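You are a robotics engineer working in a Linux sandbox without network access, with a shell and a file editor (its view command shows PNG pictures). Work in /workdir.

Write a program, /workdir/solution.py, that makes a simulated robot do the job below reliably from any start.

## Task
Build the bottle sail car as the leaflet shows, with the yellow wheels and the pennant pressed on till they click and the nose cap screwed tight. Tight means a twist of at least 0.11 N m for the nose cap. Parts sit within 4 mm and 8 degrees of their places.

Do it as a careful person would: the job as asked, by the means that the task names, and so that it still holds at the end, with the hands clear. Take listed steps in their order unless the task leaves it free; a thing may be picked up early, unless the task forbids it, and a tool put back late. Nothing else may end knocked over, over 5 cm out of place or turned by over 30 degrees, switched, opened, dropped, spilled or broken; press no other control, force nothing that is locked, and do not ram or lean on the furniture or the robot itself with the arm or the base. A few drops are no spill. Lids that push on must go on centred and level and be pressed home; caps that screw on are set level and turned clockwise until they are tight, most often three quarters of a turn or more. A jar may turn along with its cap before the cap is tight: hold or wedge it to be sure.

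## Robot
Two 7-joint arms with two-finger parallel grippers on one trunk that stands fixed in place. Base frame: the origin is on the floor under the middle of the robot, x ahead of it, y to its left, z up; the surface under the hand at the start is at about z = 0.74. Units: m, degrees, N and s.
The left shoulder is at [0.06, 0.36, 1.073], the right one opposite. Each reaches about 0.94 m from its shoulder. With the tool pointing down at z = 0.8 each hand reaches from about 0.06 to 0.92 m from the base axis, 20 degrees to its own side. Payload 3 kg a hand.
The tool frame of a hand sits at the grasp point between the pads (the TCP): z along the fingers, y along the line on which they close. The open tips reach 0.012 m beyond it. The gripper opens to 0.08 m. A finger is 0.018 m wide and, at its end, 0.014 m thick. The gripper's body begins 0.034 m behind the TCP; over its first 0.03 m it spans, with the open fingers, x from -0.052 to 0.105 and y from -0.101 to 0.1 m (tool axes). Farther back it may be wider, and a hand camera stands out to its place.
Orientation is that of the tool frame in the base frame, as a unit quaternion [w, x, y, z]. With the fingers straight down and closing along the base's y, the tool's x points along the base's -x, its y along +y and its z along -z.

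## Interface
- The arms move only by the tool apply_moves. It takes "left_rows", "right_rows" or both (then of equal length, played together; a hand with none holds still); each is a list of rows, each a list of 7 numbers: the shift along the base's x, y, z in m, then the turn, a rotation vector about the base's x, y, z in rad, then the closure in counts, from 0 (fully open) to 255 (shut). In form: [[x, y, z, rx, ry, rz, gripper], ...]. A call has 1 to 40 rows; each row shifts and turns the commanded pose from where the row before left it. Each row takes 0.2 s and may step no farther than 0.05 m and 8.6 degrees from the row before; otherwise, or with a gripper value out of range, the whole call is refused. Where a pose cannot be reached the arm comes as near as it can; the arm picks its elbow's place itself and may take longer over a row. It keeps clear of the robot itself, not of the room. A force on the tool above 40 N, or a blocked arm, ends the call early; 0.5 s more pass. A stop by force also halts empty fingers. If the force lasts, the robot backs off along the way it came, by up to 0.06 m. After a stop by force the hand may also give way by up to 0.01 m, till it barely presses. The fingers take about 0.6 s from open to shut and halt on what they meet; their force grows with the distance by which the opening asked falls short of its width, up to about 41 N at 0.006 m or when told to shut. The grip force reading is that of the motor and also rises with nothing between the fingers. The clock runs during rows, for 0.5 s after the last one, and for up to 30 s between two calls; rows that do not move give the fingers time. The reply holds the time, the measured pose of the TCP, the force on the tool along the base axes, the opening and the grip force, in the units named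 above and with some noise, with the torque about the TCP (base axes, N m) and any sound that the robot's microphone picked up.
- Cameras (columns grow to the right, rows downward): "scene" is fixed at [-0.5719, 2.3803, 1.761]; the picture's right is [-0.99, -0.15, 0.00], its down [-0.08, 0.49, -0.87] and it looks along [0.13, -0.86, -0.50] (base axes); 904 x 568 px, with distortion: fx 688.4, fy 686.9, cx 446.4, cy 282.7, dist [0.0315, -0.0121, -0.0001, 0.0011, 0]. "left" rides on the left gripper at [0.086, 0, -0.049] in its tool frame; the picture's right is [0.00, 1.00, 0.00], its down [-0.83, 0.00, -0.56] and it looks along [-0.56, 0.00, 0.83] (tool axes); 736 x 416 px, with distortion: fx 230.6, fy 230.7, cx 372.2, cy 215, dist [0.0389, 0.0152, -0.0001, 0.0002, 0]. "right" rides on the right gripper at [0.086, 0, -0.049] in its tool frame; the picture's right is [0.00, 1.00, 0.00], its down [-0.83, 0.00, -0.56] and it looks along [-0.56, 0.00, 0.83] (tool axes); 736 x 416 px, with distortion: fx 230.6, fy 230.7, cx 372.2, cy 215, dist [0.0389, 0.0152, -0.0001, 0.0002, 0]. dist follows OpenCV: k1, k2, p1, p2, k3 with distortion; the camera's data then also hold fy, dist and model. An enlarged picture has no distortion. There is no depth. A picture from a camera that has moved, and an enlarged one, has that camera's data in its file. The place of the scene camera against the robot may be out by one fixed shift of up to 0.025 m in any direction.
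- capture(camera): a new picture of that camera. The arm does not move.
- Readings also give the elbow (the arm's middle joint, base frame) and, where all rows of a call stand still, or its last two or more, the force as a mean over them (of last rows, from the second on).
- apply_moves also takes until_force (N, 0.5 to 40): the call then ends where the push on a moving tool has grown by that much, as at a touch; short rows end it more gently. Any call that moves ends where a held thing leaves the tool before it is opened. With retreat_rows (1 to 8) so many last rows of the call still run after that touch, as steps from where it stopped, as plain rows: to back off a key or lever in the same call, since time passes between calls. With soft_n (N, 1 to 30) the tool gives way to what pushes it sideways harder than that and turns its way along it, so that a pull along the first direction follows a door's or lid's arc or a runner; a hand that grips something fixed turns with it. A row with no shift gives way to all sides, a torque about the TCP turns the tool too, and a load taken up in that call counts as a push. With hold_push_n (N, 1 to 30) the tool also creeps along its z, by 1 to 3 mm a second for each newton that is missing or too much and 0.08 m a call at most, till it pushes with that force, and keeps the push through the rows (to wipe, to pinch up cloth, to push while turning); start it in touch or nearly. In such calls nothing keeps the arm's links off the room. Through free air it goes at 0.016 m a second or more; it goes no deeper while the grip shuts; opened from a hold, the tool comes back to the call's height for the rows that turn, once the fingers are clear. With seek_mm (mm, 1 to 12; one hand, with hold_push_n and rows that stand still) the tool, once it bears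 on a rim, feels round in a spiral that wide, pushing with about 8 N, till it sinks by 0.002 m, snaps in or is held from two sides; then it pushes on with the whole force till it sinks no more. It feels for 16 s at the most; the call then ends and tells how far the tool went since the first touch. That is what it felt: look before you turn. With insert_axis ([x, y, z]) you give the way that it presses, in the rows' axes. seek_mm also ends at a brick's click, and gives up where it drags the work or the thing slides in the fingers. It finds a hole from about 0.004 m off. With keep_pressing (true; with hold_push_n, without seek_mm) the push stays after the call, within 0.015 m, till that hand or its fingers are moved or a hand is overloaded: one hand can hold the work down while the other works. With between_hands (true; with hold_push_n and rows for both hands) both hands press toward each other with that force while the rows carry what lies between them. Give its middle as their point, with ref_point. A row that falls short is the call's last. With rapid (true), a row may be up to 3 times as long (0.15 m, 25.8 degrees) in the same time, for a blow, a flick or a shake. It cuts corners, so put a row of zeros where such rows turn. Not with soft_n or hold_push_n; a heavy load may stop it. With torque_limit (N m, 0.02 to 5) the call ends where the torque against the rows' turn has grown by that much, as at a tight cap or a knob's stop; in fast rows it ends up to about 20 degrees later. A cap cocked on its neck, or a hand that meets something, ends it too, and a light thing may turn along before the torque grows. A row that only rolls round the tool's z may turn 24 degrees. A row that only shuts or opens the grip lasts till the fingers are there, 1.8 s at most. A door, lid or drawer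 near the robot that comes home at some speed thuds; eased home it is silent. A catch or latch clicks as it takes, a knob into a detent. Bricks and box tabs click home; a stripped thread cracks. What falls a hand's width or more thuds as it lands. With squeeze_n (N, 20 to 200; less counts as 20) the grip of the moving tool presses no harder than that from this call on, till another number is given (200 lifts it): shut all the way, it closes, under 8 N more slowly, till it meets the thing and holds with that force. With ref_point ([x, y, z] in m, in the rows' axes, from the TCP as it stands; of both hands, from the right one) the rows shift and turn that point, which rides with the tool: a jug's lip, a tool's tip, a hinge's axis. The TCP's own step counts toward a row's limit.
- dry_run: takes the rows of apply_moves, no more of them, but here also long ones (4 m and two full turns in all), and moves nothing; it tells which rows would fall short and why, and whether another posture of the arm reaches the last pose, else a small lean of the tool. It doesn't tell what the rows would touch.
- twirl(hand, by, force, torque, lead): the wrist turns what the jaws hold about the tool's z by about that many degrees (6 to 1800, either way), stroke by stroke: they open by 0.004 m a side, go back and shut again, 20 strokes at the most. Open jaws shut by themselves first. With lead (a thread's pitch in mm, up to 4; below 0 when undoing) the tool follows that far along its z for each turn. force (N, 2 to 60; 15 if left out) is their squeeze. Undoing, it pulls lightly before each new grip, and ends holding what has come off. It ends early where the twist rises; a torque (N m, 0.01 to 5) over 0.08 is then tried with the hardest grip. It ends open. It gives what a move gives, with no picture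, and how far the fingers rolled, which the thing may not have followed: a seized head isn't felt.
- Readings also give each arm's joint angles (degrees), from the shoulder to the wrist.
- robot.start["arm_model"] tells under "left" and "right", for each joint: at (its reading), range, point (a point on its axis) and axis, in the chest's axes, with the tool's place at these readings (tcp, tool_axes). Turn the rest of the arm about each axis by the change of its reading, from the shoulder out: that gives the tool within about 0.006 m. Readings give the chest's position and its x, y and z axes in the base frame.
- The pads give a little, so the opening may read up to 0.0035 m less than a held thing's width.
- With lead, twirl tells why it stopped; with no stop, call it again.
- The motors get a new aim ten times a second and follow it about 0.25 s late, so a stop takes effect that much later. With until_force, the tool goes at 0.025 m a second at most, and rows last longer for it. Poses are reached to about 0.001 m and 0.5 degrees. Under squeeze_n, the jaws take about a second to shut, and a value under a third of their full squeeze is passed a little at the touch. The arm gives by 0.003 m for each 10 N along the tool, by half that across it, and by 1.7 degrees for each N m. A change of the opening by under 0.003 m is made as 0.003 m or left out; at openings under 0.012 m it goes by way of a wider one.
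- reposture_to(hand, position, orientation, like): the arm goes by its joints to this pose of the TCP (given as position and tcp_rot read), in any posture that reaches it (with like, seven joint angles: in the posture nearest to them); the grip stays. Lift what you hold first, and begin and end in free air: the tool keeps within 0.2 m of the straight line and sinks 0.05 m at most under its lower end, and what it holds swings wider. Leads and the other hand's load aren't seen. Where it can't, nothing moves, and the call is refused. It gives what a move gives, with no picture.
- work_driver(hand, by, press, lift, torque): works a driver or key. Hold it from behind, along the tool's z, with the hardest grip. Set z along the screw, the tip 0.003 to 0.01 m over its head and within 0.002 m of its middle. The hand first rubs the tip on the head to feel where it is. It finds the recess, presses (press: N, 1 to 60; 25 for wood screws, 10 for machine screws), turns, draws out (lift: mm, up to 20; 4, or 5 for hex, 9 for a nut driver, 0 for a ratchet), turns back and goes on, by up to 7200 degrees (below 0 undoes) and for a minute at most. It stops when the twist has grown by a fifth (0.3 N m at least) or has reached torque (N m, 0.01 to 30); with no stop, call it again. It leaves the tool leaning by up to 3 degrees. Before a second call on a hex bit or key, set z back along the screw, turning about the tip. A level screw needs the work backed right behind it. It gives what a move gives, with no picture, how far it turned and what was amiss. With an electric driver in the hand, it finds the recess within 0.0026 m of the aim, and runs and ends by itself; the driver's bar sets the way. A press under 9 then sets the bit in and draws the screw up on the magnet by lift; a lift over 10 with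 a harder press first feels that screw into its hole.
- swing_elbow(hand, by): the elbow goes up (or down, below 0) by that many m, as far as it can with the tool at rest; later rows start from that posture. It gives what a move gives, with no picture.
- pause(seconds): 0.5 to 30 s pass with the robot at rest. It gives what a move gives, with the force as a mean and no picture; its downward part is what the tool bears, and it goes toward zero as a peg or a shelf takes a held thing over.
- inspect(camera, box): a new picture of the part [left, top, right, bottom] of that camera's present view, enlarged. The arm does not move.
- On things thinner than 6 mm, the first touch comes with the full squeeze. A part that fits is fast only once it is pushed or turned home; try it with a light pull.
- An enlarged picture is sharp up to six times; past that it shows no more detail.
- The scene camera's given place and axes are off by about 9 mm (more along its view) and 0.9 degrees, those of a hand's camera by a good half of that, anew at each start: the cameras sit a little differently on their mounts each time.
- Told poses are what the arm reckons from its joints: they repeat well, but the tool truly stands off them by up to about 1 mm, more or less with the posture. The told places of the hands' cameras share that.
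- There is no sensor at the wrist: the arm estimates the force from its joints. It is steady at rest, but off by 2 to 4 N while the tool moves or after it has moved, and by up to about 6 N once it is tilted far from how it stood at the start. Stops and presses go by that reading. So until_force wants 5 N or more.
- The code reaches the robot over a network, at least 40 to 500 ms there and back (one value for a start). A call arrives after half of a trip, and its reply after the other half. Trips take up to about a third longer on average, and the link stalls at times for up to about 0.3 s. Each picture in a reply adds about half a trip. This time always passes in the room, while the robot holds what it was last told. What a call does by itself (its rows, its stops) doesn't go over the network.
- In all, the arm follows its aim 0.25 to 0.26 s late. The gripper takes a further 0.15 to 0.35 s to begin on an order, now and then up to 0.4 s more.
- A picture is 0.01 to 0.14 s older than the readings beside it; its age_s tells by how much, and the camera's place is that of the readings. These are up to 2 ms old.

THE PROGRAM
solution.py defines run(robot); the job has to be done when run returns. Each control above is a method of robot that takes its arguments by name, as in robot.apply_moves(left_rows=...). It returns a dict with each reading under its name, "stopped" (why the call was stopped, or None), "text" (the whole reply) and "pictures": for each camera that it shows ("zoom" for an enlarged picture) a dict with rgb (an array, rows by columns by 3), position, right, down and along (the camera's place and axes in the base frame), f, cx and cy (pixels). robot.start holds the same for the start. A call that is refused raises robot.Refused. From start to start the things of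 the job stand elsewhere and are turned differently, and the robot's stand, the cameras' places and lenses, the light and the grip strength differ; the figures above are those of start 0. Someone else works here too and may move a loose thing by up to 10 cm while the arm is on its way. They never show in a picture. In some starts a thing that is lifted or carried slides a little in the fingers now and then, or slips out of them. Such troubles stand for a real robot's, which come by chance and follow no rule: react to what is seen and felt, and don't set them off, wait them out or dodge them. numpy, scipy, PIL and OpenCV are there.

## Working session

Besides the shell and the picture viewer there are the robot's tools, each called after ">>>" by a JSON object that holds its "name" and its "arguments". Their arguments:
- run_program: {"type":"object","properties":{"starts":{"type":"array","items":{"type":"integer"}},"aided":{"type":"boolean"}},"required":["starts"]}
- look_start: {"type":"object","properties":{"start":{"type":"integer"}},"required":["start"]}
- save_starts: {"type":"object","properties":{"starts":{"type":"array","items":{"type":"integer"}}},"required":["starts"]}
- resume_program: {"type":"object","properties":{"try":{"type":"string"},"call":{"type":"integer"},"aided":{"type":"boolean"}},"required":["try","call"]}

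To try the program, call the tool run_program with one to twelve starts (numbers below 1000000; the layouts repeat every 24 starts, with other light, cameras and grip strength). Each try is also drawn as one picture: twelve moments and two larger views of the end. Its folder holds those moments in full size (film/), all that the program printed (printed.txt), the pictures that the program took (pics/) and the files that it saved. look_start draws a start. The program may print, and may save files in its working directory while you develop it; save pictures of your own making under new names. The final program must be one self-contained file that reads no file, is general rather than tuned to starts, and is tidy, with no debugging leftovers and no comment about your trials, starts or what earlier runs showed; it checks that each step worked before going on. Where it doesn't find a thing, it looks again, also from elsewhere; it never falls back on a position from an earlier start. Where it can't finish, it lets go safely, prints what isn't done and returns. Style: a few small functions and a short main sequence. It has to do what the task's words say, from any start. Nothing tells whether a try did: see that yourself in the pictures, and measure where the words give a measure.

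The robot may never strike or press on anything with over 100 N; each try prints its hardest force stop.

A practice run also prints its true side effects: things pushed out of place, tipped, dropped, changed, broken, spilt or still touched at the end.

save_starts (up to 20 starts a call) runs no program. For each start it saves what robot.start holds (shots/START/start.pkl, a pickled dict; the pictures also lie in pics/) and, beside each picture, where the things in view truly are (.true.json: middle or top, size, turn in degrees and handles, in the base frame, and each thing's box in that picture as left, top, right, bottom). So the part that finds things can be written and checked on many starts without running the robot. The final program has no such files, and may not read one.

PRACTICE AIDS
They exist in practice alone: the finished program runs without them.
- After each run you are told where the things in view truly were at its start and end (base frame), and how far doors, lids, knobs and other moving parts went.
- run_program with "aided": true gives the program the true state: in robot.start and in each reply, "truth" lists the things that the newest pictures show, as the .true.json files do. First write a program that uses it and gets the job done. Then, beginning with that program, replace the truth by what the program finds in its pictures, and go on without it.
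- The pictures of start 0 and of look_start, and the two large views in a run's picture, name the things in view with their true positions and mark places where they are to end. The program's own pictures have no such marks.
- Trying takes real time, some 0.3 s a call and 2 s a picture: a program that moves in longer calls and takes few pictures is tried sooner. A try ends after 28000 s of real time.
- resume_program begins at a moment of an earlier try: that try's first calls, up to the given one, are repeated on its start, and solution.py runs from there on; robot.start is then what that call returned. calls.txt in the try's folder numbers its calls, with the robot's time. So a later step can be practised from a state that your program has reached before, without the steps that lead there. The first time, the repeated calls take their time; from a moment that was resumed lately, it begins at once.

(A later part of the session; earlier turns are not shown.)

```bash
cd /workdir && cat src/e_*.py src/f_*.py
```

```text
# ---------------------------------------------------------------- planning

MIDDLE = np.array([600.0, 0.0])  # where both hands reach best
OPENING = 18  # how much wider than a thing the jaws are when they come to it
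LOOKOUTS = [(440, 380, 1080, -20), (440, 380, 1080, 0), (480, 170, 1090, 0), (620, 440, 1090, -50), (760, 400, 1120, -90)]
ELBOW_ROOM = np.repeat([100, 76, 54, 30], [3, 2, 3, 3])  # round each of these balls the robot lets no other arm in
STROKE = 40  # how far the cap can be turned at a time above the deck


def arm_balls(arm, posture, tool):
    """The middles of balls along an arm: five for forearm and wrist, and then the hand's."""
    _, (points,), (axes,) = arm.forward(posture[None])
    elbow, wrist = points[3], points[5]
    return np.vstack([wrist + np.outer((0.25, 0.5, 0.75), elbow - wrist), wrist + np.outer((50, -50), axes[5]),
                      moved(tool, [(0, 0, -130), (0, 0, -180), (0, 0, -230), (0, -70, -70), (0, 0, -70), (0, 70, -70)])])


class Room:
    """Tells how far a hand, at some opening and with some load, would be from everything else."""

    def __init__(self, hand, width, load=(), ignore=(), extra=(), alone=False):
        self.hand, other = hand, hand.other
        ignore = [*hand.load, *ignore, *(other.load if alone else ())]
        things = [thing for thing in hand.cell.things if thing not in ignore] + list(extra)
        self.points = np.vstack([np.zeros(3)] + [thing.skin for thing in things])
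        self.balls = arm_balls(other.arm, other.posture, other.pose) + 1e4 * alone
        if not alone:
            self.points = np.vstack([self.points, moved(other.pose, hand_skin(round(other.width)))])
        solids = fingers(round(width)) + HAND_BODY
        solids += [box(*np.c_[thing.kind.corners.min(axis=0), thing.kind.corners.max(axis=0)],
                       pose=inv(hand.pose) @ thing.pose) for thing in load]
        self.corners = np.vstack([solid.corners for solid in solids])
        self.planes = np.vstack([solid.planes for solid in solids])
        self.firsts = np.cumsum([0] + [len(solid.planes) for solid in solids[:-1]])
        self.tree = cKDTree(self.points)

    def at(self, tool, posture):
        corners, balls = moved(tool, self.corners), arm_balls(self.hand.arm, posture, tool)
        cell, arm = self.hand.cell, balls[:5]
        gap = min((corners[:, 2] - cell.floor(corners)).min(), arm[:, 2].min() - TABLE - 62,
                  cell.inset(corners)[1].min() - 10, cell.inset(arm)[1].min() - 72,
                  self.tree.query(arm, distance_upper_bound=120)[0].min() - 62,
                  (np.linalg.norm(balls[:, None] - self.balls, axis=2) - ELBOW_ROOM[:, None] - ELBOW_ROOM).min())
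        near = ((self.points > corners.min(axis=0) - 30) & (self.points < corners.max(axis=0) + 30)).all(axis=1)
        if gap > 0 and near.any():
            points = moved(inv(tool), self.points[near])
            heights = self.planes[:, :3] @ points.T + self.planes[:, 3:]
            gap = min(gap, min(solid.max(axis=0).min() for solid in np.split(heights, self.firsts[1:])))
        return min(gap, 30.0)


@functools.lru_cache(None)
def hand_skin(width):
    return np.vstack([solid.skin(7) for solid in fingers(width) + HAND_BODY])


def joint_path(hand, start, posture, goal, goal_posture):
    """Tool poses, a row apart, that take the joints evenly from one posture to another."""
    tools = hand.arm.forward(np.linspace(posture, goal_posture, 80))[0]
    slips = np.linspace(step_between(tools[0], start), step_between(tools[-1], goal), 80)
    path = [start]
    for tool in map(stepped, tools, slips):
        if max(gap_between(path[-1], tool) / (32, 6.3)) > 1:
            path += line(path[-1], tool, 48, 8.4)
    return path[1:] + line(path[-1], goal)


def route(hand, goal):
    """A clear way to a pose: back along the fingers and up as far as need be, across by the joints, and down."""
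    room, ends = Room(hand, hand.width, hand.load), np.array([hand.pose, goal])
    postures, strains = hand.arm.solve(ends)
    gaps = np.minimum([room.at(hand.pose, hand.posture), room.at(goal, postures[1])], 10) - 1
    for height, back in itertools.product((0, 30, 80, 150, 230, 320), (0, 50)):
        backs = ends @ shift(z=-back)
        tops = [shift(z=max(0, backs[:, 2, 3].min() + height - pose[2, 3])) @ pose for pose in backs]
        postures, strains = hand.arm.solve(tops)
        postures[0] = hand.arm.solve(tops[0], hand.posture)[0][0]
        if np.isinf(strains[1]):
            continue
        path = line(ends[0], backs[0], 30) + line(backs[0], tops[0], 30) + tops[:1]
        path += joint_path(hand, tops[0], postures[0], tops[1], postures[1])
        path += tops[1:] + line(tops[1], backs[1], 30) + line(backs[1], goal, 30)
        checks = np.array([pose for a, b in zip(path, path[1:]) for pose in line(a, b, 20)])
        aways = np.linalg.norm(checks[:, None, :2, 3] - ends[:, :2, 3], axis=2)
        margins = (gaps + 0.15 * (aways - 20).clip(0)).min(axis=1).clip(max=22)
        clear = all(room.at(*check) >= margin for *check, margin in zip(checks, hand.arm.solve(checks)[0], margins))
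        if clear and hand.can_follow(path):
            return path
    return None


def travel(hand, goal, path=None):
    path = path or route(hand, goal)
    if path is None:
        raise Trouble(f"the {hand.side} hand has no clear way")
    stop = hand.follow(path + [goal] * 2)
    if stop or max(gap_between(hand.pose, goal) / (4, 2)) > 1:
        raise Trouble(f"the {hand.side} hand did not arrive: {stop}")


def park(hand, lookout=LOOKOUTS[0]):
    """Takes a hand out of the way, to where its camera overlooks the table."""
    x, y, z, towards = lookout
    outward = 1 if hand.side == "left" else -1
    goal = pointing((x, y * outward, z), towards * outward, 10, camera_over=False)
    if max(gap_between(hand.pose, goal)) > 4:
        travel(hand, goal)


def vantages(hand, point, distance, avoid=(), elevations=(30, 45, 65), targets=()):
    """Poses from which the camera sees a point, the best first: unblocked and unlike the eyes to avoid."""
    tools = []
    for azimuth, elevation, off_axis in itertools.product(range(0, 360, 20), elevations, (10, 30, 50)):
        frame = shift(*point) @ turn(z=azimuth) @ turn(y=elevation - 90 + off_axis) @ DOWN
        tools.append(frame @ turn(y=-off_axis) @ shift(z=-distance) @ turn(y=off_axis) @ shift(*-place_of(LENS)))
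    postures, costs = hand.arm.solve(tools)
    eyes = place_of(np.array(tools) @ LENS)
    costs += np.abs(postures - hand.posture).max(axis=1) / 400
    for eye in avoid:
        costs += 2 * ((eyes - point) @ unit(eye - point) / distance) ** 2
    bodies = [body for thing in hand.cell.things if thing not in targets for body in thing.bodies()]
    bodies += [(solid, hand.other.pose) for solid in fingers(round(hand.other.width)) + HAND_BODY]
    marks = point + 8 * np.vstack([np.eye(3), -np.eye(3)[:2]])
    room = Room(hand, hand.width, hand.load)
    usable = [i for i in np.argsort(costs)[:60] if costs[i] < np.inf and room.at(tools[i], postures[i]) > 20]
    for i in usable:
        costs[i] += 3 * np.any([solid.hides(moved(inv(pose), eyes[i]), moved(inv(pose), marks))
                                for solid, pose in bodies], axis=0).mean()
    return [tools[i] for i in sorted(usable, key=costs.__getitem__)]


def take_vantage(hand, point, distance, **wishes):
    """Brings the camera to a place from where it sees a point. Tells whether there was one."""
    for tool in vantages(hand, point, distance, **wishes)[:4]:
        if path := route(hand, tool):
            travel(hand, tool, path)
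            return True
    return False


Grip = collections.namedtuple("Grip", "tool width cost")
Plan = collections.namedtuple("Plan", "cost hand width start end pose", defaults=(None,) * 5)


@functools.lru_cache(None)
def grips(kind):
    """The ways to hold a part with nothing but the pads touching it: the tool's pose in the part's frame."""
    ways = [Grip(shift(*middle) @ swung(np.eye(4), Y, closing) @ turn(y=tilt) @ turn(z=flip) @ shift(aside, 0, -back),
                 width, 0.04 * (back + abs(aside)) + 0.1 * rank)
            for rank, (middle, closing, width) in enumerate(kind.pinches) for tilt in range(0, 360, 10)
            for flip in ((0,) if kind.spins else (0, 180))
            for aside, back in ((0, 0), (0, 4), (0, 8), (3, 2), (-3, 2), (6, 7), (-6, 7))]
    return [grip for grip in ways if all(solid.distance(moved(inv(grip.tool), kind.skin)).min() > 1.4
                                         for solid in fingers(grip.width + 4) + HAND_BODY)]


def alike_poses(kind, pose):
    """The poses in which a part would look and sit the same."""
    if not kind.spins:
        return np.array([pose])
    level = heading(pose[2, :2]) if abs(pose[2, 2]) < 0.99 else 0
    return np.array([pose @ turn(z=level + spin) for spin in range(0, 360, 15)])


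class Reach:
    """What it costs to have a hand on a thing at some pose, for each of the thing's grips.

    There the jaws are wider than the thing by opening, and the tool is near the pose like, if that is given.
    The empty hand comes and goes along its fingers, the thing along way. The car may by then be in car_pose.
    """

    def __init__(self, hand, thing, pose, opening=OPENING, like=None, way=Z, car_pose=None, cost=0.0):
        self.hand, self.pose, self.way = hand, pose, way
        self.grips = [Grip(inv(thing.offset), round(hand.width), 0)] if thing.carrier is hand else grips(thing.kind)
        car = [] if car_pose is None else list(hand.cell.built.values())
        extra = [Thing(each.kind, car_pose @ inv(car[0].pose) @ each.pose) for each in car]
        self.tools = alike_poses(thing.kind, pose)[None] @ np.array([grip.tool for grip in self.grips])[:, None]
        tilts = np.degrees(np.arccos(-self.tools[..., 2, 2].clip(-1, 1)))
        corners = np.vstack([solid.corners for solid in fingers(0) + HAND_BODY])
        usable = (tilts < 95) & ((self.tools[..., 2, :3] @ corners.T).min(axis=2) + self.tools[..., 2, 3] > TABLE)
        if like is not None:
            usable &= np.linalg.norm(place_of(self.tools) - place_of(like), axis=2) < 12
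            usable &= (self.tools[..., :3, :3] * like[:3, :3]).sum(axis=(2, 3)) > 1 + 2 * np.cos(np.radians(8))
        self.costs = np.where(usable, cost + 0.3 * (tilts / 45) ** 2 + 2 * self.tools[..., 2, 1] ** 2, np.inf)
        self.unsolved, self.postures = usable, np.zeros((*tilts.shape, 7))
        alone = like is not None or not hand.other.held
        self.rooms = functools.lru_cache(None)(lambda width: [
            Room(hand, min(80, width + opening), ignore=[thing] + car, extra=extra + left, alone=alone)
            for left in ([Thing(thing.kind, pose)], [])])
        self.best = functools.lru_cache(None)(self.best)

    def least(self, wanted=False):
        """A lower bound on the cost of each grip. For the wanted grips it includes the arm's strain."""
        fresh = self.unsolved & np.reshape(wanted, (-1, 1))
        if fresh.any():
            self.postures[fresh], strains = self.hand.arm.solve(self.tools[fresh])
            self.costs[fresh] += strains
            self.unsolved &= ~fresh
        return self.costs.min(axis=1)

    def best(self, index):
        """The cost of a grip with the room round it taken into account, and the tool's pose for it."""
        best, rooms = (np.inf, None), self.rooms(self.grips[index].width)
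        for spin in np.argsort(self.costs[index]):
            cost, tool, posture = self.costs[index, spin], self.tools[index, spin], self.postures[index, spin]
            if cost >= best[0]:
                break
            gap = rooms[0].at(tool, posture)
            cost += 0.25 * max(0, 4 - gap)
            if gap > 0.8 and cost < best[0] and all(room.at(shift(*out * way) @ tool, posture) > 0.8 for out in (10, 25, 45)
                                                    for room, way in zip(rooms, (-tool[:3, 2], self.way))):
                best = cost, tool
        return best


def plan_grip(start, end):
    """The cheapest grip that serves at both reaches."""
    own = np.array([grip.cost for grip in start.grips])
    bounds, best = start.least() + end.least(), Plan(np.inf)
    bounds = own + start.least(bounds < np.inf) + end.least(bounds < np.inf)
    for index in np.argsort(bounds):
        if bounds[index] >= best.cost:
            break
        if start.best(index)[0] < np.inf:
            (first, pick), (second, place) = start.best(index), end.best(index)
            if own[index] + first + second < best.cost:
                best = Plan(own[index] + first + second, start.hand, start.grips[index].width, pick, place, end.pose)
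    return best


def cheapest(plans):
    return min(plans, key=lambda plan: plan.cost, default=Plan(np.inf))


def group_points(cell, thing):
    """Points on a thing and on all that rides on it, in its own frame."""
    return moved(inv(thing.pose), np.vstack([np.r_[each.corners, each.skin] for each in cell.group(thing)]))


def settled(cell, thing, pose):
    """The pose that a thing takes, with all that rides on it, when it is set on the table like this."""
    points = group_points(cell, thing)
    if len(points) > len(thing.kind.corners) + len(thing.kind.skin):
        planes = ConvexHull(points).equations
        depths = -(planes[:, :3] @ thing.kind.middle + planes[:, 3]) / (planes[:, :3] @ -pose[2, :3]).clip(min=1e-6)
        pose = swung(pose, planes[depths.argmin(), :3], -Z)
    return shift(z=cell.floor(moved(pose, thing.kind.middle)) - moved(pose, points)[:, 2].min()) @ pose


def footing(cell, feet, others):
    """How much room there is round footprints (the last axis but one) before other points or the table's rim."""
    feet = np.concatenate([feet[..., :2], 0 * feet[..., :1]], axis=-1)
    gaps = cKDTree(others * (1, 1, 0)).query(feet, distance_upper_bound=150)[0]
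    return np.min([gaps, *cell.inset(feet)], axis=0).min(axis=-1)


def free_spots(cell, thing, up, yaw, near=MIDDLE, keep_out=np.zeros((0, 3))):
    """Some places, well apart, where a thing can rest turned so with room round it: a cost and the pose."""
    pose = turn(z=yaw) @ swung(np.eye(4), up, Z) @ shift(*-thing.kind.middle)
    points = moved(pose, group_points(cell, thing))
    foot, height = np.unique((points[:, :2] / 12).round(), axis=0) * 12, np.ptp(points[:, 2])
    others = np.vstack([other.skin for other in cell.things if other is not thing and not other.rides(thing)]
                       + [keep_out[keep_out[:, 2] < TABLE + height + 40]])
    places = np.array(list(itertools.product(range(440, 840, 15), range(-600, 700, 15))), float)
    places = places[np.linalg.norm(places - near, axis=1) < 450]
    gaps, wanted = footing(cell, places[:, None] + foot, others), 60 + height / 2
    costs = np.linalg.norm(places - near, axis=1) / 250 + 1.8 * (1 - gaps / wanted).clip(0)
    costs[gaps < 14] = np.inf
    for _ in range(5):
        if costs.min() < np.inf:
            place = places[costs.argmin()]
            yield costs.min(), settled(cell, thing, shift(*place) @ pose)
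            costs[np.linalg.norm(places - place, axis=1) < 70] = np.inf


def stops_for(cell, thing, ups, **wishes):
    """Free spots for a thing, in each way that it can rest and be turned, the best first."""
    stops = [stop for up in ups for yaw in ((0,) if thing.kind.spins and abs(up[2]) == 1 else range(0, 360, 30))
             for stop in free_spots(cell, thing, up, yaw, **wishes)]
    return sorted(stops, key=lambda stop: stop[0])


def plan_regrip(cell, thing, starts, ends):
    """Where to set a thing down on the way, so that it can be taken anew with a grip that suits one of the ends."""
    best = Plan(np.inf)
    for cost, pose in stops_for(cell, thing, thing.kind.stops):
        if cost + 1.5 >= best.cost:
            break
        there = functools.lru_cache(None)(lambda hand: Reach(hand, thing, pose))
        cost += cheapest(plan_grip(there(end.hand), end) for end in ends).cost
        if cost < best.cost:
            plan = cheapest(plan_grip(start, there(start.hand)) for start in starts)
            best = cheapest([best, plan._replace(cost=plan.cost + cost)])
    return best


def work_tools(cell, seats):
    """The hands' poses at the car while some seats are filled, in the chassis' frame."""
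    tools = []
    for seat in seats:
        hand = getattr(cell, seat.side)
        pose = seat.pose if seat.base == "chassis" else SEATS[seat.base].pose @ seat.pose
        motions = [np.eye(4), shift(z=seat.stroke + 15)]
        if seat.kind is CAP:
            motions += [turn(z=STROKE / 2), turn(z=-STROKE / 2)]
        tools += [(hand, pose @ motion @ inv(pose) @ seat.tool) for motion in motions] + [(hand.other, seat.hold)]
    return tools


def plan_work_place(cell, seats, yaw):
    """Where the car is to stand while some seats are filled, the room taken up there, and the loose parts in it."""
    tools, car = work_tools(cell, seats), cell.group(cell.car)
    loose = [thing for thing in cell.things if thing.kind in KIT[3:] and thing not in car and not holder_of(cell, thing)]
    body = box((-100, 100), (-44, 44), (-21, 36)).skin(12)
    area = np.vstack([body] + [moved(tool, hand_skin(50)) for _, tool in tools])
    present = shift(*place_of(cell.car.pose)[:2], TABLE + 21) @ turn(z=heading(cell.car.pose[:3, 0]))
    poses = np.array([shift(x, y, TABLE + 21) @ turn(z=yaw + extra) for x in range(520, 800, 20)
                      for y in range(-160, 200, 20) for extra in range(-30, 31, 15)] + [present])
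    gaps = footing(cell, np.array([moved(pose, body[body[:, 2] < -20]) for pose in poses]),
                   np.vstack([thing.skin for thing in cell.things if thing not in loose + car]))
    usable = (gaps > 10) & (cell.floor(place_of(poses)) == TABLE)
    poses, tree = poses[usable], cKDTree(area)
    solved = [hand.arm.solve(poses @ tool) for hand, tool in tools]
    in_way = [[thing for thing in loose if tree.query(moved(inv(pose), thing.corners[::3]), distance_upper_bound=40)[0]
               .min() < 5 + thing.kind.radius / 3] for pose in poses]
    costs = (1 - gaps[usable] / 30).clip(0) + 2 * np.mean([strains for _, strains in solved], axis=0)
    costs += 0.4 * np.array([len(things) for things in in_way]) + 0.8 * (poses != present).any(axis=(1, 2))
    rooms = {hand: Room(hand, 60, ignore=loose + car, alone=True) for hand in cell.hands}
    best = np.inf, None
    for i in np.argsort(costs):
        if costs[i] >= best[0]:
            break
        gap = min(rooms[hand].at(poses[i] @ tool, postures[i]) for (hand, tool), (postures, _) in zip(tools, solved))
        if gap > 2:
            best = min(best, (costs[i] + max(0, 1 - gap / 8), i))
    if best[1] is None:
        raise Trouble("there is no place to work on the car")
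    return poses[best[1]], moved(poses[best[1]], area), in_way[best[1]]


# ---------------------------------------------------------------- measuring

FLAT, RESTING, LEANING = np.array([[10, 10, 0.03, 0.02, 0.02, 10], [8, 8, 1, 0.7, 0.7, 10], [8, 8, 5, 10, 10, 10]])
PLAY = {AXLE: [0.25, 0.25, 3, 0.3, 0.3, 0], BOTTLE: [0.5, 0.5, 2, 0.5, 0.5, 0], MAST: [0.2, 0.2, 0.5, 1, 1, 0]}


def family(thing):
    """A thing and the parts that it rides on."""
    return [thing] + (family(thing.carrier) if isinstance(thing.carrier, Thing) else [])


def doubt(thing):
    """A frame, and how far a thing may be off along and about its axes."""
    if thing.carrier is None:
        return shift(*thing.middle), RESTING
    if isinstance(thing.carrier, Hand):
        return thing.carrier.pose, np.array([4, 1, 4, 2, 6, 2])
    return thing.pose, np.array(PLAY.get(thing.kind, [0.3, 0.3, 1, 0.5, 0.5, 1]))


def measure(hands, things, points=None):
    """Fits things to a new picture from each of the hands. The first one has to be found, and the rest together."""
    views = [hand.view(things[0].corners if points is None else points) for hand in hands]
    _, hits = fit({thing: doubt(thing) for thing in things}, views, hands[0].cell.things, (2, 5, 12), views[1:],
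                  hands[-1].play)
    own, rest = hits[0], np.concatenate([[]] + hits[1:])
    for thing, missing in zip(things, (own.sum() < 0.38 * max(len(own), 15), rest.sum() < 0.4 * len(rest) - 5)):
        if missing:
            raise Trouble(f"the {thing.kind.name} is not where it was")


def calibrate(hand, distances, elevations):
    """Finds how the camera sits on the hand, from several views of the chassis."""
    cell, car, views = hand.cell, hand.cell.car, []
    for distance in distances:
        eyes = [place_of(view.camera) for view in views]
        if take_vantage(hand, car.middle, distance, avoid=eyes, elevations=elevations, targets=[car]):
            views.append(hand.view(car.corners, 10 + 2 * hand.play[2]))
            car.pose = settled(cell, car, swung(car.pose, Z, Z))
            fit({car: (shift(*car.middle), FLAT)}, views, cell.things, (4, 12, 30), views, UNTRUED)
            if (agreement(views[-1], car, cell.things) or 0) < 0.45:
                raise Trouble("the chassis is not where it was")
    if len(views) < len(distances) - 1:
        raise Trouble(f"the {hand.side} camera finds no view of the chassis")
    hand.mount, hand.play = inv(views[0].told) @ views[0].camera, TRUED
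    park(hand)


def misfit(thing, pose):
    """How far a thing is from a pose: distance and angle, leaving aside any spin that doesn't show."""
    return gap_between(thing.pose, spun_like(thing.kind, pose, thing.pose))


def spun_like(kind, pose, model):
    """A pose that is as good as the given one and turned as nearly as can be like the model."""
    if not kind.spins:
        return pose
    turned = swung(model, Z, pose[:3, 2])
    return shift(*place_of(pose) - place_of(turned)) @ turned


def tool_for(thing, pose, near):
    """The tool's pose, near a given one, that brings a held thing into a pose."""
    return spun_like(thing.kind, pose, near @ thing.offset) @ inv(thing.offset)
```

```bash
cd /workdir && cat src/g_*.py src/h_*.py
```

```text
# ---------------------------------------------------------------- finding

def lattice(xs, ys, z):
    return np.stack(np.broadcast_arrays(*np.meshgrid(xs, ys, indexing="ij"), z), axis=-1)


def balance(hand):
    """Sets a camera's gains so that the table's top has its own tint and a middling brightness."""
    view = hand.view()
    rgb = view.sample(view.rgb, lattice(range(600, 1000, 8), hand.eye[1] + np.arange(-300, 300, 8), TABLE))
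    rgb = rgb[np.ptp(rgb, axis=-1) < 0.3 * rgb.max(axis=-1)]
    hand.gains = hand.gains * TABLE_TINT / np.median(rgb, axis=0)


def find_table(cell, views):
    """Finds the table's near edge and its ends by the strip of wood along that edge."""
    ys, best = np.arange(-1100, 1100, 10.0), 0
    for yaw in np.arange(-8, 8.1, 0.5):
        grid = moved(turn(z=yaw), lattice(np.arange(380, 720, 2.0), ys, TABLE - 6))
        rgb = np.array([view.sample(view.rgb, grid) for view in views])
        warmth = (rgb[..., 0] - rgb[..., 2]) / (rgb.sum(axis=-1) + 0.05)
        strip = (warmth - np.maximum(np.roll(warmth, 7, axis=1), np.roll(warmth, -7, axis=1))).max(axis=0)
        strip = np.max([np.roll(strip, k, axis=0) for k in range(-2, 3)], axis=0).clip(0, 0.05)
        row = strip.sum(axis=1).argmax()
        if strip[row].sum() > best:
            best, run = strip[row].sum(), np.cumsum(strip[row] - 0.012)
            last = (run - np.minimum.accumulate(run)).argmax()
            first = run[:last + 1].argmin()
            cell.table = turn(z=yaw) @ shift(380 + 2 * row, (ys[first] + ys[last]) / 2)
            cell.table_half = (ys[last] - ys[first]) / 2


def find_leaflet(cell, views):
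    """Finds the leaflet: a slanting sheet that is brighter than the table round its foot."""
    rim = [(0, y, 0) for y in range(-200, 201, 20)] + [(z / 2, y, z) for z in range(20, 120, 20) for y in (-212, 212)]
    inward = np.array([(5, 0, 10) if z == 0 else (0, -np.sign(y) * 10, 0) for _, y, z in rim])
    seen = [evidence(cell, view, "paper", 1) for view in views]
    places, best = lattice(range(650, 1250, 8), range(-400, 400, 8), TABLE).reshape(-1, 1, 3), (0, None)
    for yaw in range(-39, 40, 3):
        inner, outer = (places + moved(turn(z=yaw), rim + side * inward) for side in (0.7, -1.5))
        scores = sum((view.sample(image, inner).clip(0) * view.sample(-image, outer).clip(0)).mean(axis=1)
                     for view, image in zip(views, seen))
        if scores.max() > best[0]:
            best = scores.max(), shift(*places[scores.argmax(), 0]) @ turn(z=yaw)
    if best[0] > 0.04:
        cell.things.append(Thing(LEAFLET, best[1]))


def evidence(cell, view, colour, shrink):
    """How pixels speak for (up to 0.5) or against a colour; 0 where hands or known things account for them."""
    known = [body for thing in cell.things for body in thing.bodies() if body[0].colour in (colour, "paper")]
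    covered = cv2.dilate(view.paint(view.blockers + known, shrink), np.ones((3, 3)), iterations=1 + (shrink == 1))
    return (cv2.resize(view.mask(colour), covered.shape[::-1], interpolation=cv2.INTER_AREA) - 0.5) * (1 - covered)


def patches(cell, views, colour):
    """The places on the table where a colour shows, the largest first, each with the hand that saw it."""
    found = []
    for hand, view in zip(cell.hands, views):
        shown = (evidence(cell, view, colour, 1) > 0).astype(np.uint8)
        _, _, stats, middles = cv2.connectedComponentsWithStats(shown)
        for size, middle in zip(stats[1:, cv2.CC_STAT_AREA], middles[1:]):
            place = view.at_height(middle, TABLE + 40)
            if size > 3 and min(cell.inset(place)) > -20 and place[0] < 1100:
                found.append((size * view.scale(place) ** 0.5 * hand.sees(place), hand, place))
    return [each[1:] for each in sorted(found, key=lambda each: -each[0])]


def guesses(cell, thing, up, view, place):
    """The two likeliest poses in which a thing, resting so, would account for the colour seen round a place."""
    kind, shrink, found = thing.kind, 4, []
    pad = int(min(0.4 * kind.radius + 8, 45) * view.scale(place) / shrink) + 1
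    seen, pixel = np.pad(evidence(cell, view, kind.colour, shrink), pad), view.pixels(place)
    rest = settled(cell, thing, swung(np.eye(4), up, Z))
    height, margin = moved(rest, kind.spot)[2] - cell.floor(moved(rest, kind.middle)), 25 * (up is kind.stand)

    def stood(yaw, pixel):
        spot = view.at_height(pixel, cell.floor(view.at_height(pixel, TABLE + 4 + height), margin) + height)
        return shift(*spot) @ turn(z=yaw) @ shift(*-moved(rest, kind.spot)) @ rest

    for yaw in range(0, 1 if kind.spins and abs(up[2]) == 1 else 180 if kind is BOARD else 360, 15):
        thing.pose = stood(yaw, pixel)
        shape = view.paint([body for each in cell.group(thing) for body in each.bodies()], shrink, kind.colour)
        _, overlap, _, corner = cv2.minMaxLoc(cv2.matchTemplate(seen, shape, cv2.TM_CCORR))
        thing.pose = stood(yaw, pixel + shrink * (np.array(corner) - pad))
        if overlap > 1 and min(cell.inset(thing.middle)) > 20 and (up is not kind.stand or holder_of(cell, thing)):
            found.append((overlap * Match(view, thing, 3, thing.bodies()).support() ** 2, thing.pose))
    return sorted(found, key=lambda each: -each[0])[:2]


def holder_of(cell, thing):
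    """The holder, in a list, if the thing is posed as it would stand in one."""
    kind = thing.kind
    if kind.holder and cell.floor(thing.middle, 25) > TABLE and angle_between(thing.pose[2, :3], kind.stand) < 8:
        return [Thing(kind.holder, swung(thing.pose, kind.stand, Z))]
    return []


def recognise(cell, things, hand, place):
    """Takes a close look at a place. If one of the things is there, gives it its pose and returns it."""
    margin = 1.4 * max(thing.kind.radius for thing in things) + 15
    views, fitted = [hand.view(place, margin)], []
    for thing in {thing.kind: thing for thing in things}.values():
        found = [(merit * odds ** 5, odds, pose) for up, odds in thing.kind.rests
                 for merit, pose in guesses(cell, thing, up, views[0], place)]
        for _, odds, guess in sorted(found, key=lambda each: -each[0])[:4]:
            thing.pose = guess
            holder = holder_of(cell, thing)
            if not fitted and hand.other.sees(thing.middle):
                views.append(hand.other.view(thing.middle, margin + 20))
            for size, favour in [(RESTING, 1)] + [(LEANING, 0.88)] * (not holder):
                thing.pose = guess
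                support, _ = fit({thing: (shift(*thing.middle), size)}, views, cell.things + holder, (3, 10),
                                 views[1:], np.maximum(hand.play, hand.other.play))
                fitted.append((support * odds * favour, thing, thing.pose))
    if fitted:
        _, thing, thing.pose = max(fitted, key=lambda each: each[0])
        if ((agreement(views[0], thing, cell.things + holder_of(cell, thing)) or 0) > 0.55
                and all(np.linalg.norm(other.middle - thing.middle) > 30 for other in cell.all(thing.kind))):
            return thing
    return None


def find(cell, colour, views):
    """Looks for the lost things of one colour in both hands' pictures of the table, and takes note of them."""
    tried = []
    while (things := [thing for thing in cell.lost if thing.kind.colour == colour]) and len(tried) < 7:
        untried = [(hand, place) for hand, place in patches(cell, views, colour)
                   if all(seer is not hand or np.linalg.norm(place - spot) > 15 for seer, spot in tried)]
        if not untried:
            break
        tried.append(untried[0])
        if thing := recognise(cell, things, *untried[0]):
            cell.lost.remove(thing)
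            cell.things += cell.group(thing) + holder_of(cell, thing)


def still_there(cell, thing):
    """Checks on a thing from afar, and follows it if it has shifted a little."""
    before = thing.pose
    for hand in sorted(cell.hands, key=lambda hand: np.linalg.norm(hand.eye - thing.middle)):
        if hand.sees(thing.middle):
            view = hand.view(thing.corners)
            fit({thing: doubt(thing)}, [view], cell.things, (3, 8), (), hand.play)
            found = (agreement(view, thing, cell.things) or 0) > 0.55
            if not found or max(misfit(thing, before)) < 4:
                thing.pose = before
            if found:
                return True
    return False


def survey(cell, kit=KIT):
    """Checks on the loose things and looks for lost ones, from one lookout after another."""
    for lookout in LOOKOUTS:
        for hand in cell.hands:
            park(hand, lookout)
        for thing in [thing for thing in cell.things if thing.kind in kit[2:] and thing.carrier is None]:
            if lookout is LOOKOUTS[0] and not still_there(cell, thing):
                cell.lose(thing)
        colours = [kind.colour for kind in kit if any(thing.kind is kind for thing in cell.lost)]
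        views = [hand.view() for hand in cell.hands if colours]
        for colour in dict.fromkeys(colours):
            find(cell, colour, views)
        if not any(thing.kind in kit for thing in cell.lost):
            return
    raise Trouble("out of sight: " + ", ".join(thing.kind.name for thing in cell.lost if thing.kind in kit))


def look_round(cell):
    """Finds the table and the leaflet afresh, and forgets where everything else was."""
    for hand in cell.hands:
        park(hand, LOOKOUTS[1])
        balance(hand)
    for thing in [thing for thing in cell.things if thing.kind in KIT]:
        cell.lose(thing)
    cell.things, views = [], [hand.view() for hand in cell.hands]
    find_table(cell, views)
    find_leaflet(cell, views)


def get_bearings(cell):
    """Calibrates the cameras, at first from high up and then, with everything found, from close by."""
    for kit, distances, elevations in ((KIT[:3], (400, 380, 360, 340), (55, 70)),
                                       (KIT, (320, 300, 280, 170, 150), (30, 45, 65))):
        look_round(cell)
        survey(cell, kit)
        for hand in cell.hands:
            calibrate(hand, distances, elevations)


# ---------------------------------------------------------------- handling

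def grasp(plan, thing):
    """Shuts the jaws on a thing. Tells False if a close look shows that the plan has to be made anew."""
    hand, expected = plan.hand, thing.pose
    if hand.other.closure < 255:
        park(hand.other)
    hand.set_jaws(min(80, plan.width + OPENING))
    travel(hand, plan.start @ shift(z=-45))
    measure([hand], family(thing))
    if max(misfit(thing, expected) / (4, 4)) > 1:
        return False
    tool = spun_like(thing.kind, thing.pose, expected) @ inv(expected) @ plan.start
    hand.go(tool @ shift(z=-20))
    if hand.go(tool, 4, until_force=8) and gap_between(hand.pose, tool)[0] > 3:
        raise Trouble(f"the fingers met something at the {thing.kind.name}")
    hand.set_jaws(0, squeeze_n=20 if thing.kind is BOTTLE else 200)
    if abs(hand.width + 1 - plan.width) > 4:
        raise Trouble(f"the jaws missed the {thing.kind.name}")
    return True


def lift(hand, thing):
    on_mast = thing.kind is SAIL and thing.carrier is not None
    thing.ride(hand)
    if hand.go(shift(z=120 if on_mast else 40) @ hand.pose, 8):
        raise Trouble(f"the {thing.kind.name} did not come up")
    measure([hand], [thing])


def let_go(hand, opening=12):
    """Opens the jaws and draws the hand back."""
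    if hand.held:
        hand.held.ride(None)
    hand.way_back = None
    hand.set_jaws(min(80, hand.width + opening))
    hand.go(hand.pose @ shift(z=-45), 10)


def put(plan, thing):
    """Sets a held thing down."""
    hand = plan.hand
    travel(hand, shift(z=30) @ tool_for(thing, plan.pose, plan.end))
    measure([hand], [thing])
    tool = tool_for(thing, plan.pose, hand.pose)
    tips = moved(tool, hand_skin(round(hand.width + 12)))
    tool[2, 3] += max(0, 3 - (tips[:, 2] - hand.cell.floor(tips)).min())
    hand.follow(line(hand.pose, shift(z=5) @ tool, 5) + line(shift(z=5) @ tool, shift(z=-0.5) @ tool, 2), until_force=7)
    let_go(hand)
    measure([hand], [thing])


def set_down(hand):
    """Sets the held thing down as it is gripped. Tells whether there was a place for that."""
    cell, thing = hand.cell, hand.held
    for _, pose in stops_for(cell, thing, thing.kind.stops, near=thing.middle[:2]):
        reach = Reach(hand, thing, pose, 12)
        if (plan := plan_grip(reach, reach)).cost < np.inf:
            put(plan, thing)
            return True
    return False


def lower(hand):
    """Lowers the held thing, however it lies in the hand, till it touches the table, and lets go of it."""
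    cell, thing = hand.cell, hand.held
    spots = [] if thing is cell.car else stops_for(cell, thing, thing.kind.stops, near=thing.middle[:2])[:6]
    for _, spot in spots:
        above = shift(*(moved(spot, thing.kind.middle) - thing.middle)[:2]) @ hand.pose
        if path := route(hand, above):
            hand.follow(path)
            break
    hand.go(shift(z=TABLE - moved(hand.pose, hand_skin(80))[:, 2].min()) @ hand.pose, 4, until_force=6)
    let_go(hand)


def free_hands(cell):
    return [hand for hand in cell.hands if not hand.held]


def fetch(cell, thing, wanted):
    """Gets a thing into a hand with a grip that suits one of the wanted reaches, by way of the table if need be."""
    if thing.carrier in cell.hands:
        plan = cheapest(plan_grip(end, end) for end in wanted() if end.hand is thing.carrier)
        if plan.cost < np.inf:
            return plan
        lower(thing.carrier)
        raise Trouble(f"the {thing.kind.name} has to be taken anew")
    for _ in range(6):
        starts, ends = {hand: Reach(hand, thing, thing.pose) for hand in free_hands(cell)}, wanted()
        ends = [end for end in ends if end.hand in starts]
        direct = cheapest(plan_grip(starts[end.hand], end) for end in ends)
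        plan = direct if direct.cost < np.inf else plan_regrip(cell, thing, starts.values(), ends)
        if plan.cost == np.inf:
            break
        if grasp(plan, thing):
            lift(plan.hand, thing)
            if plan is direct:
                return plan
            put(plan, thing)
    raise Trouble(f"no grip on the {thing.kind.name} serves")


def move(cell, thing, poses):
    """Sets a thing down in the handiest of some poses."""
    put(fetch(cell, thing, lambda: [Reach(hand, thing, pose) for hand in cell.hands for pose in poses]), thing)


def make_room(cell, names, yaw):
    """Chooses where the car is to stand for some steps and clears that place. Returns the car's pose there."""
    pose, area, in_way = plan_work_place(cell, [SEATS[name] for name in names], yaw)
    for thing in in_way:
        near = (thing.middle[:2] + (MIDDLE[0], np.copysign(450, thing.middle[1] - pose[1, 3]))) / 2
        up = max(thing.kind.stops, key=lambda up: unit(up) @ thing.pose[2, :3])
        move(cell, thing, [spot for _, spot in stops_for(cell, thing, [up], near=near, keep_out=area)[:8]])
    return pose


def station(cell, names, yaw):
    """Has the car stand where there is room for some steps."""
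    pose = make_room(cell, names, yaw)
    if max(gap_between(swung(cell.car.pose, Z, Z), pose) / (25, 4)) > 1 or cell.car.pose[2, 2] < 0.9:
        move(cell, cell.car, [settled(cell, cell.car, pose)])


def hold(thing, ways):
    """Takes hold of a part of the car, with a grip that serves at both reaches of one of the ways."""
    for _ in range(3):
        plan = cheapest(plan_grip(*way) for way in ways())
        if plan.cost < np.inf and grasp(plan, thing):
            return plan
    raise Trouble(f"the {thing.kind.name} can't be held")


def hold_like(hand, thing, like):
    """Takes hold of a part of the car with a tool pose given in the chassis' frame."""
    def ways():
        tool = hand.cell.car.pose @ like
        return [[Reach(hand, thing, thing.pose, like=tool, way=-tool[:3, 2])] * 2]

    return hold(thing, ways)
```

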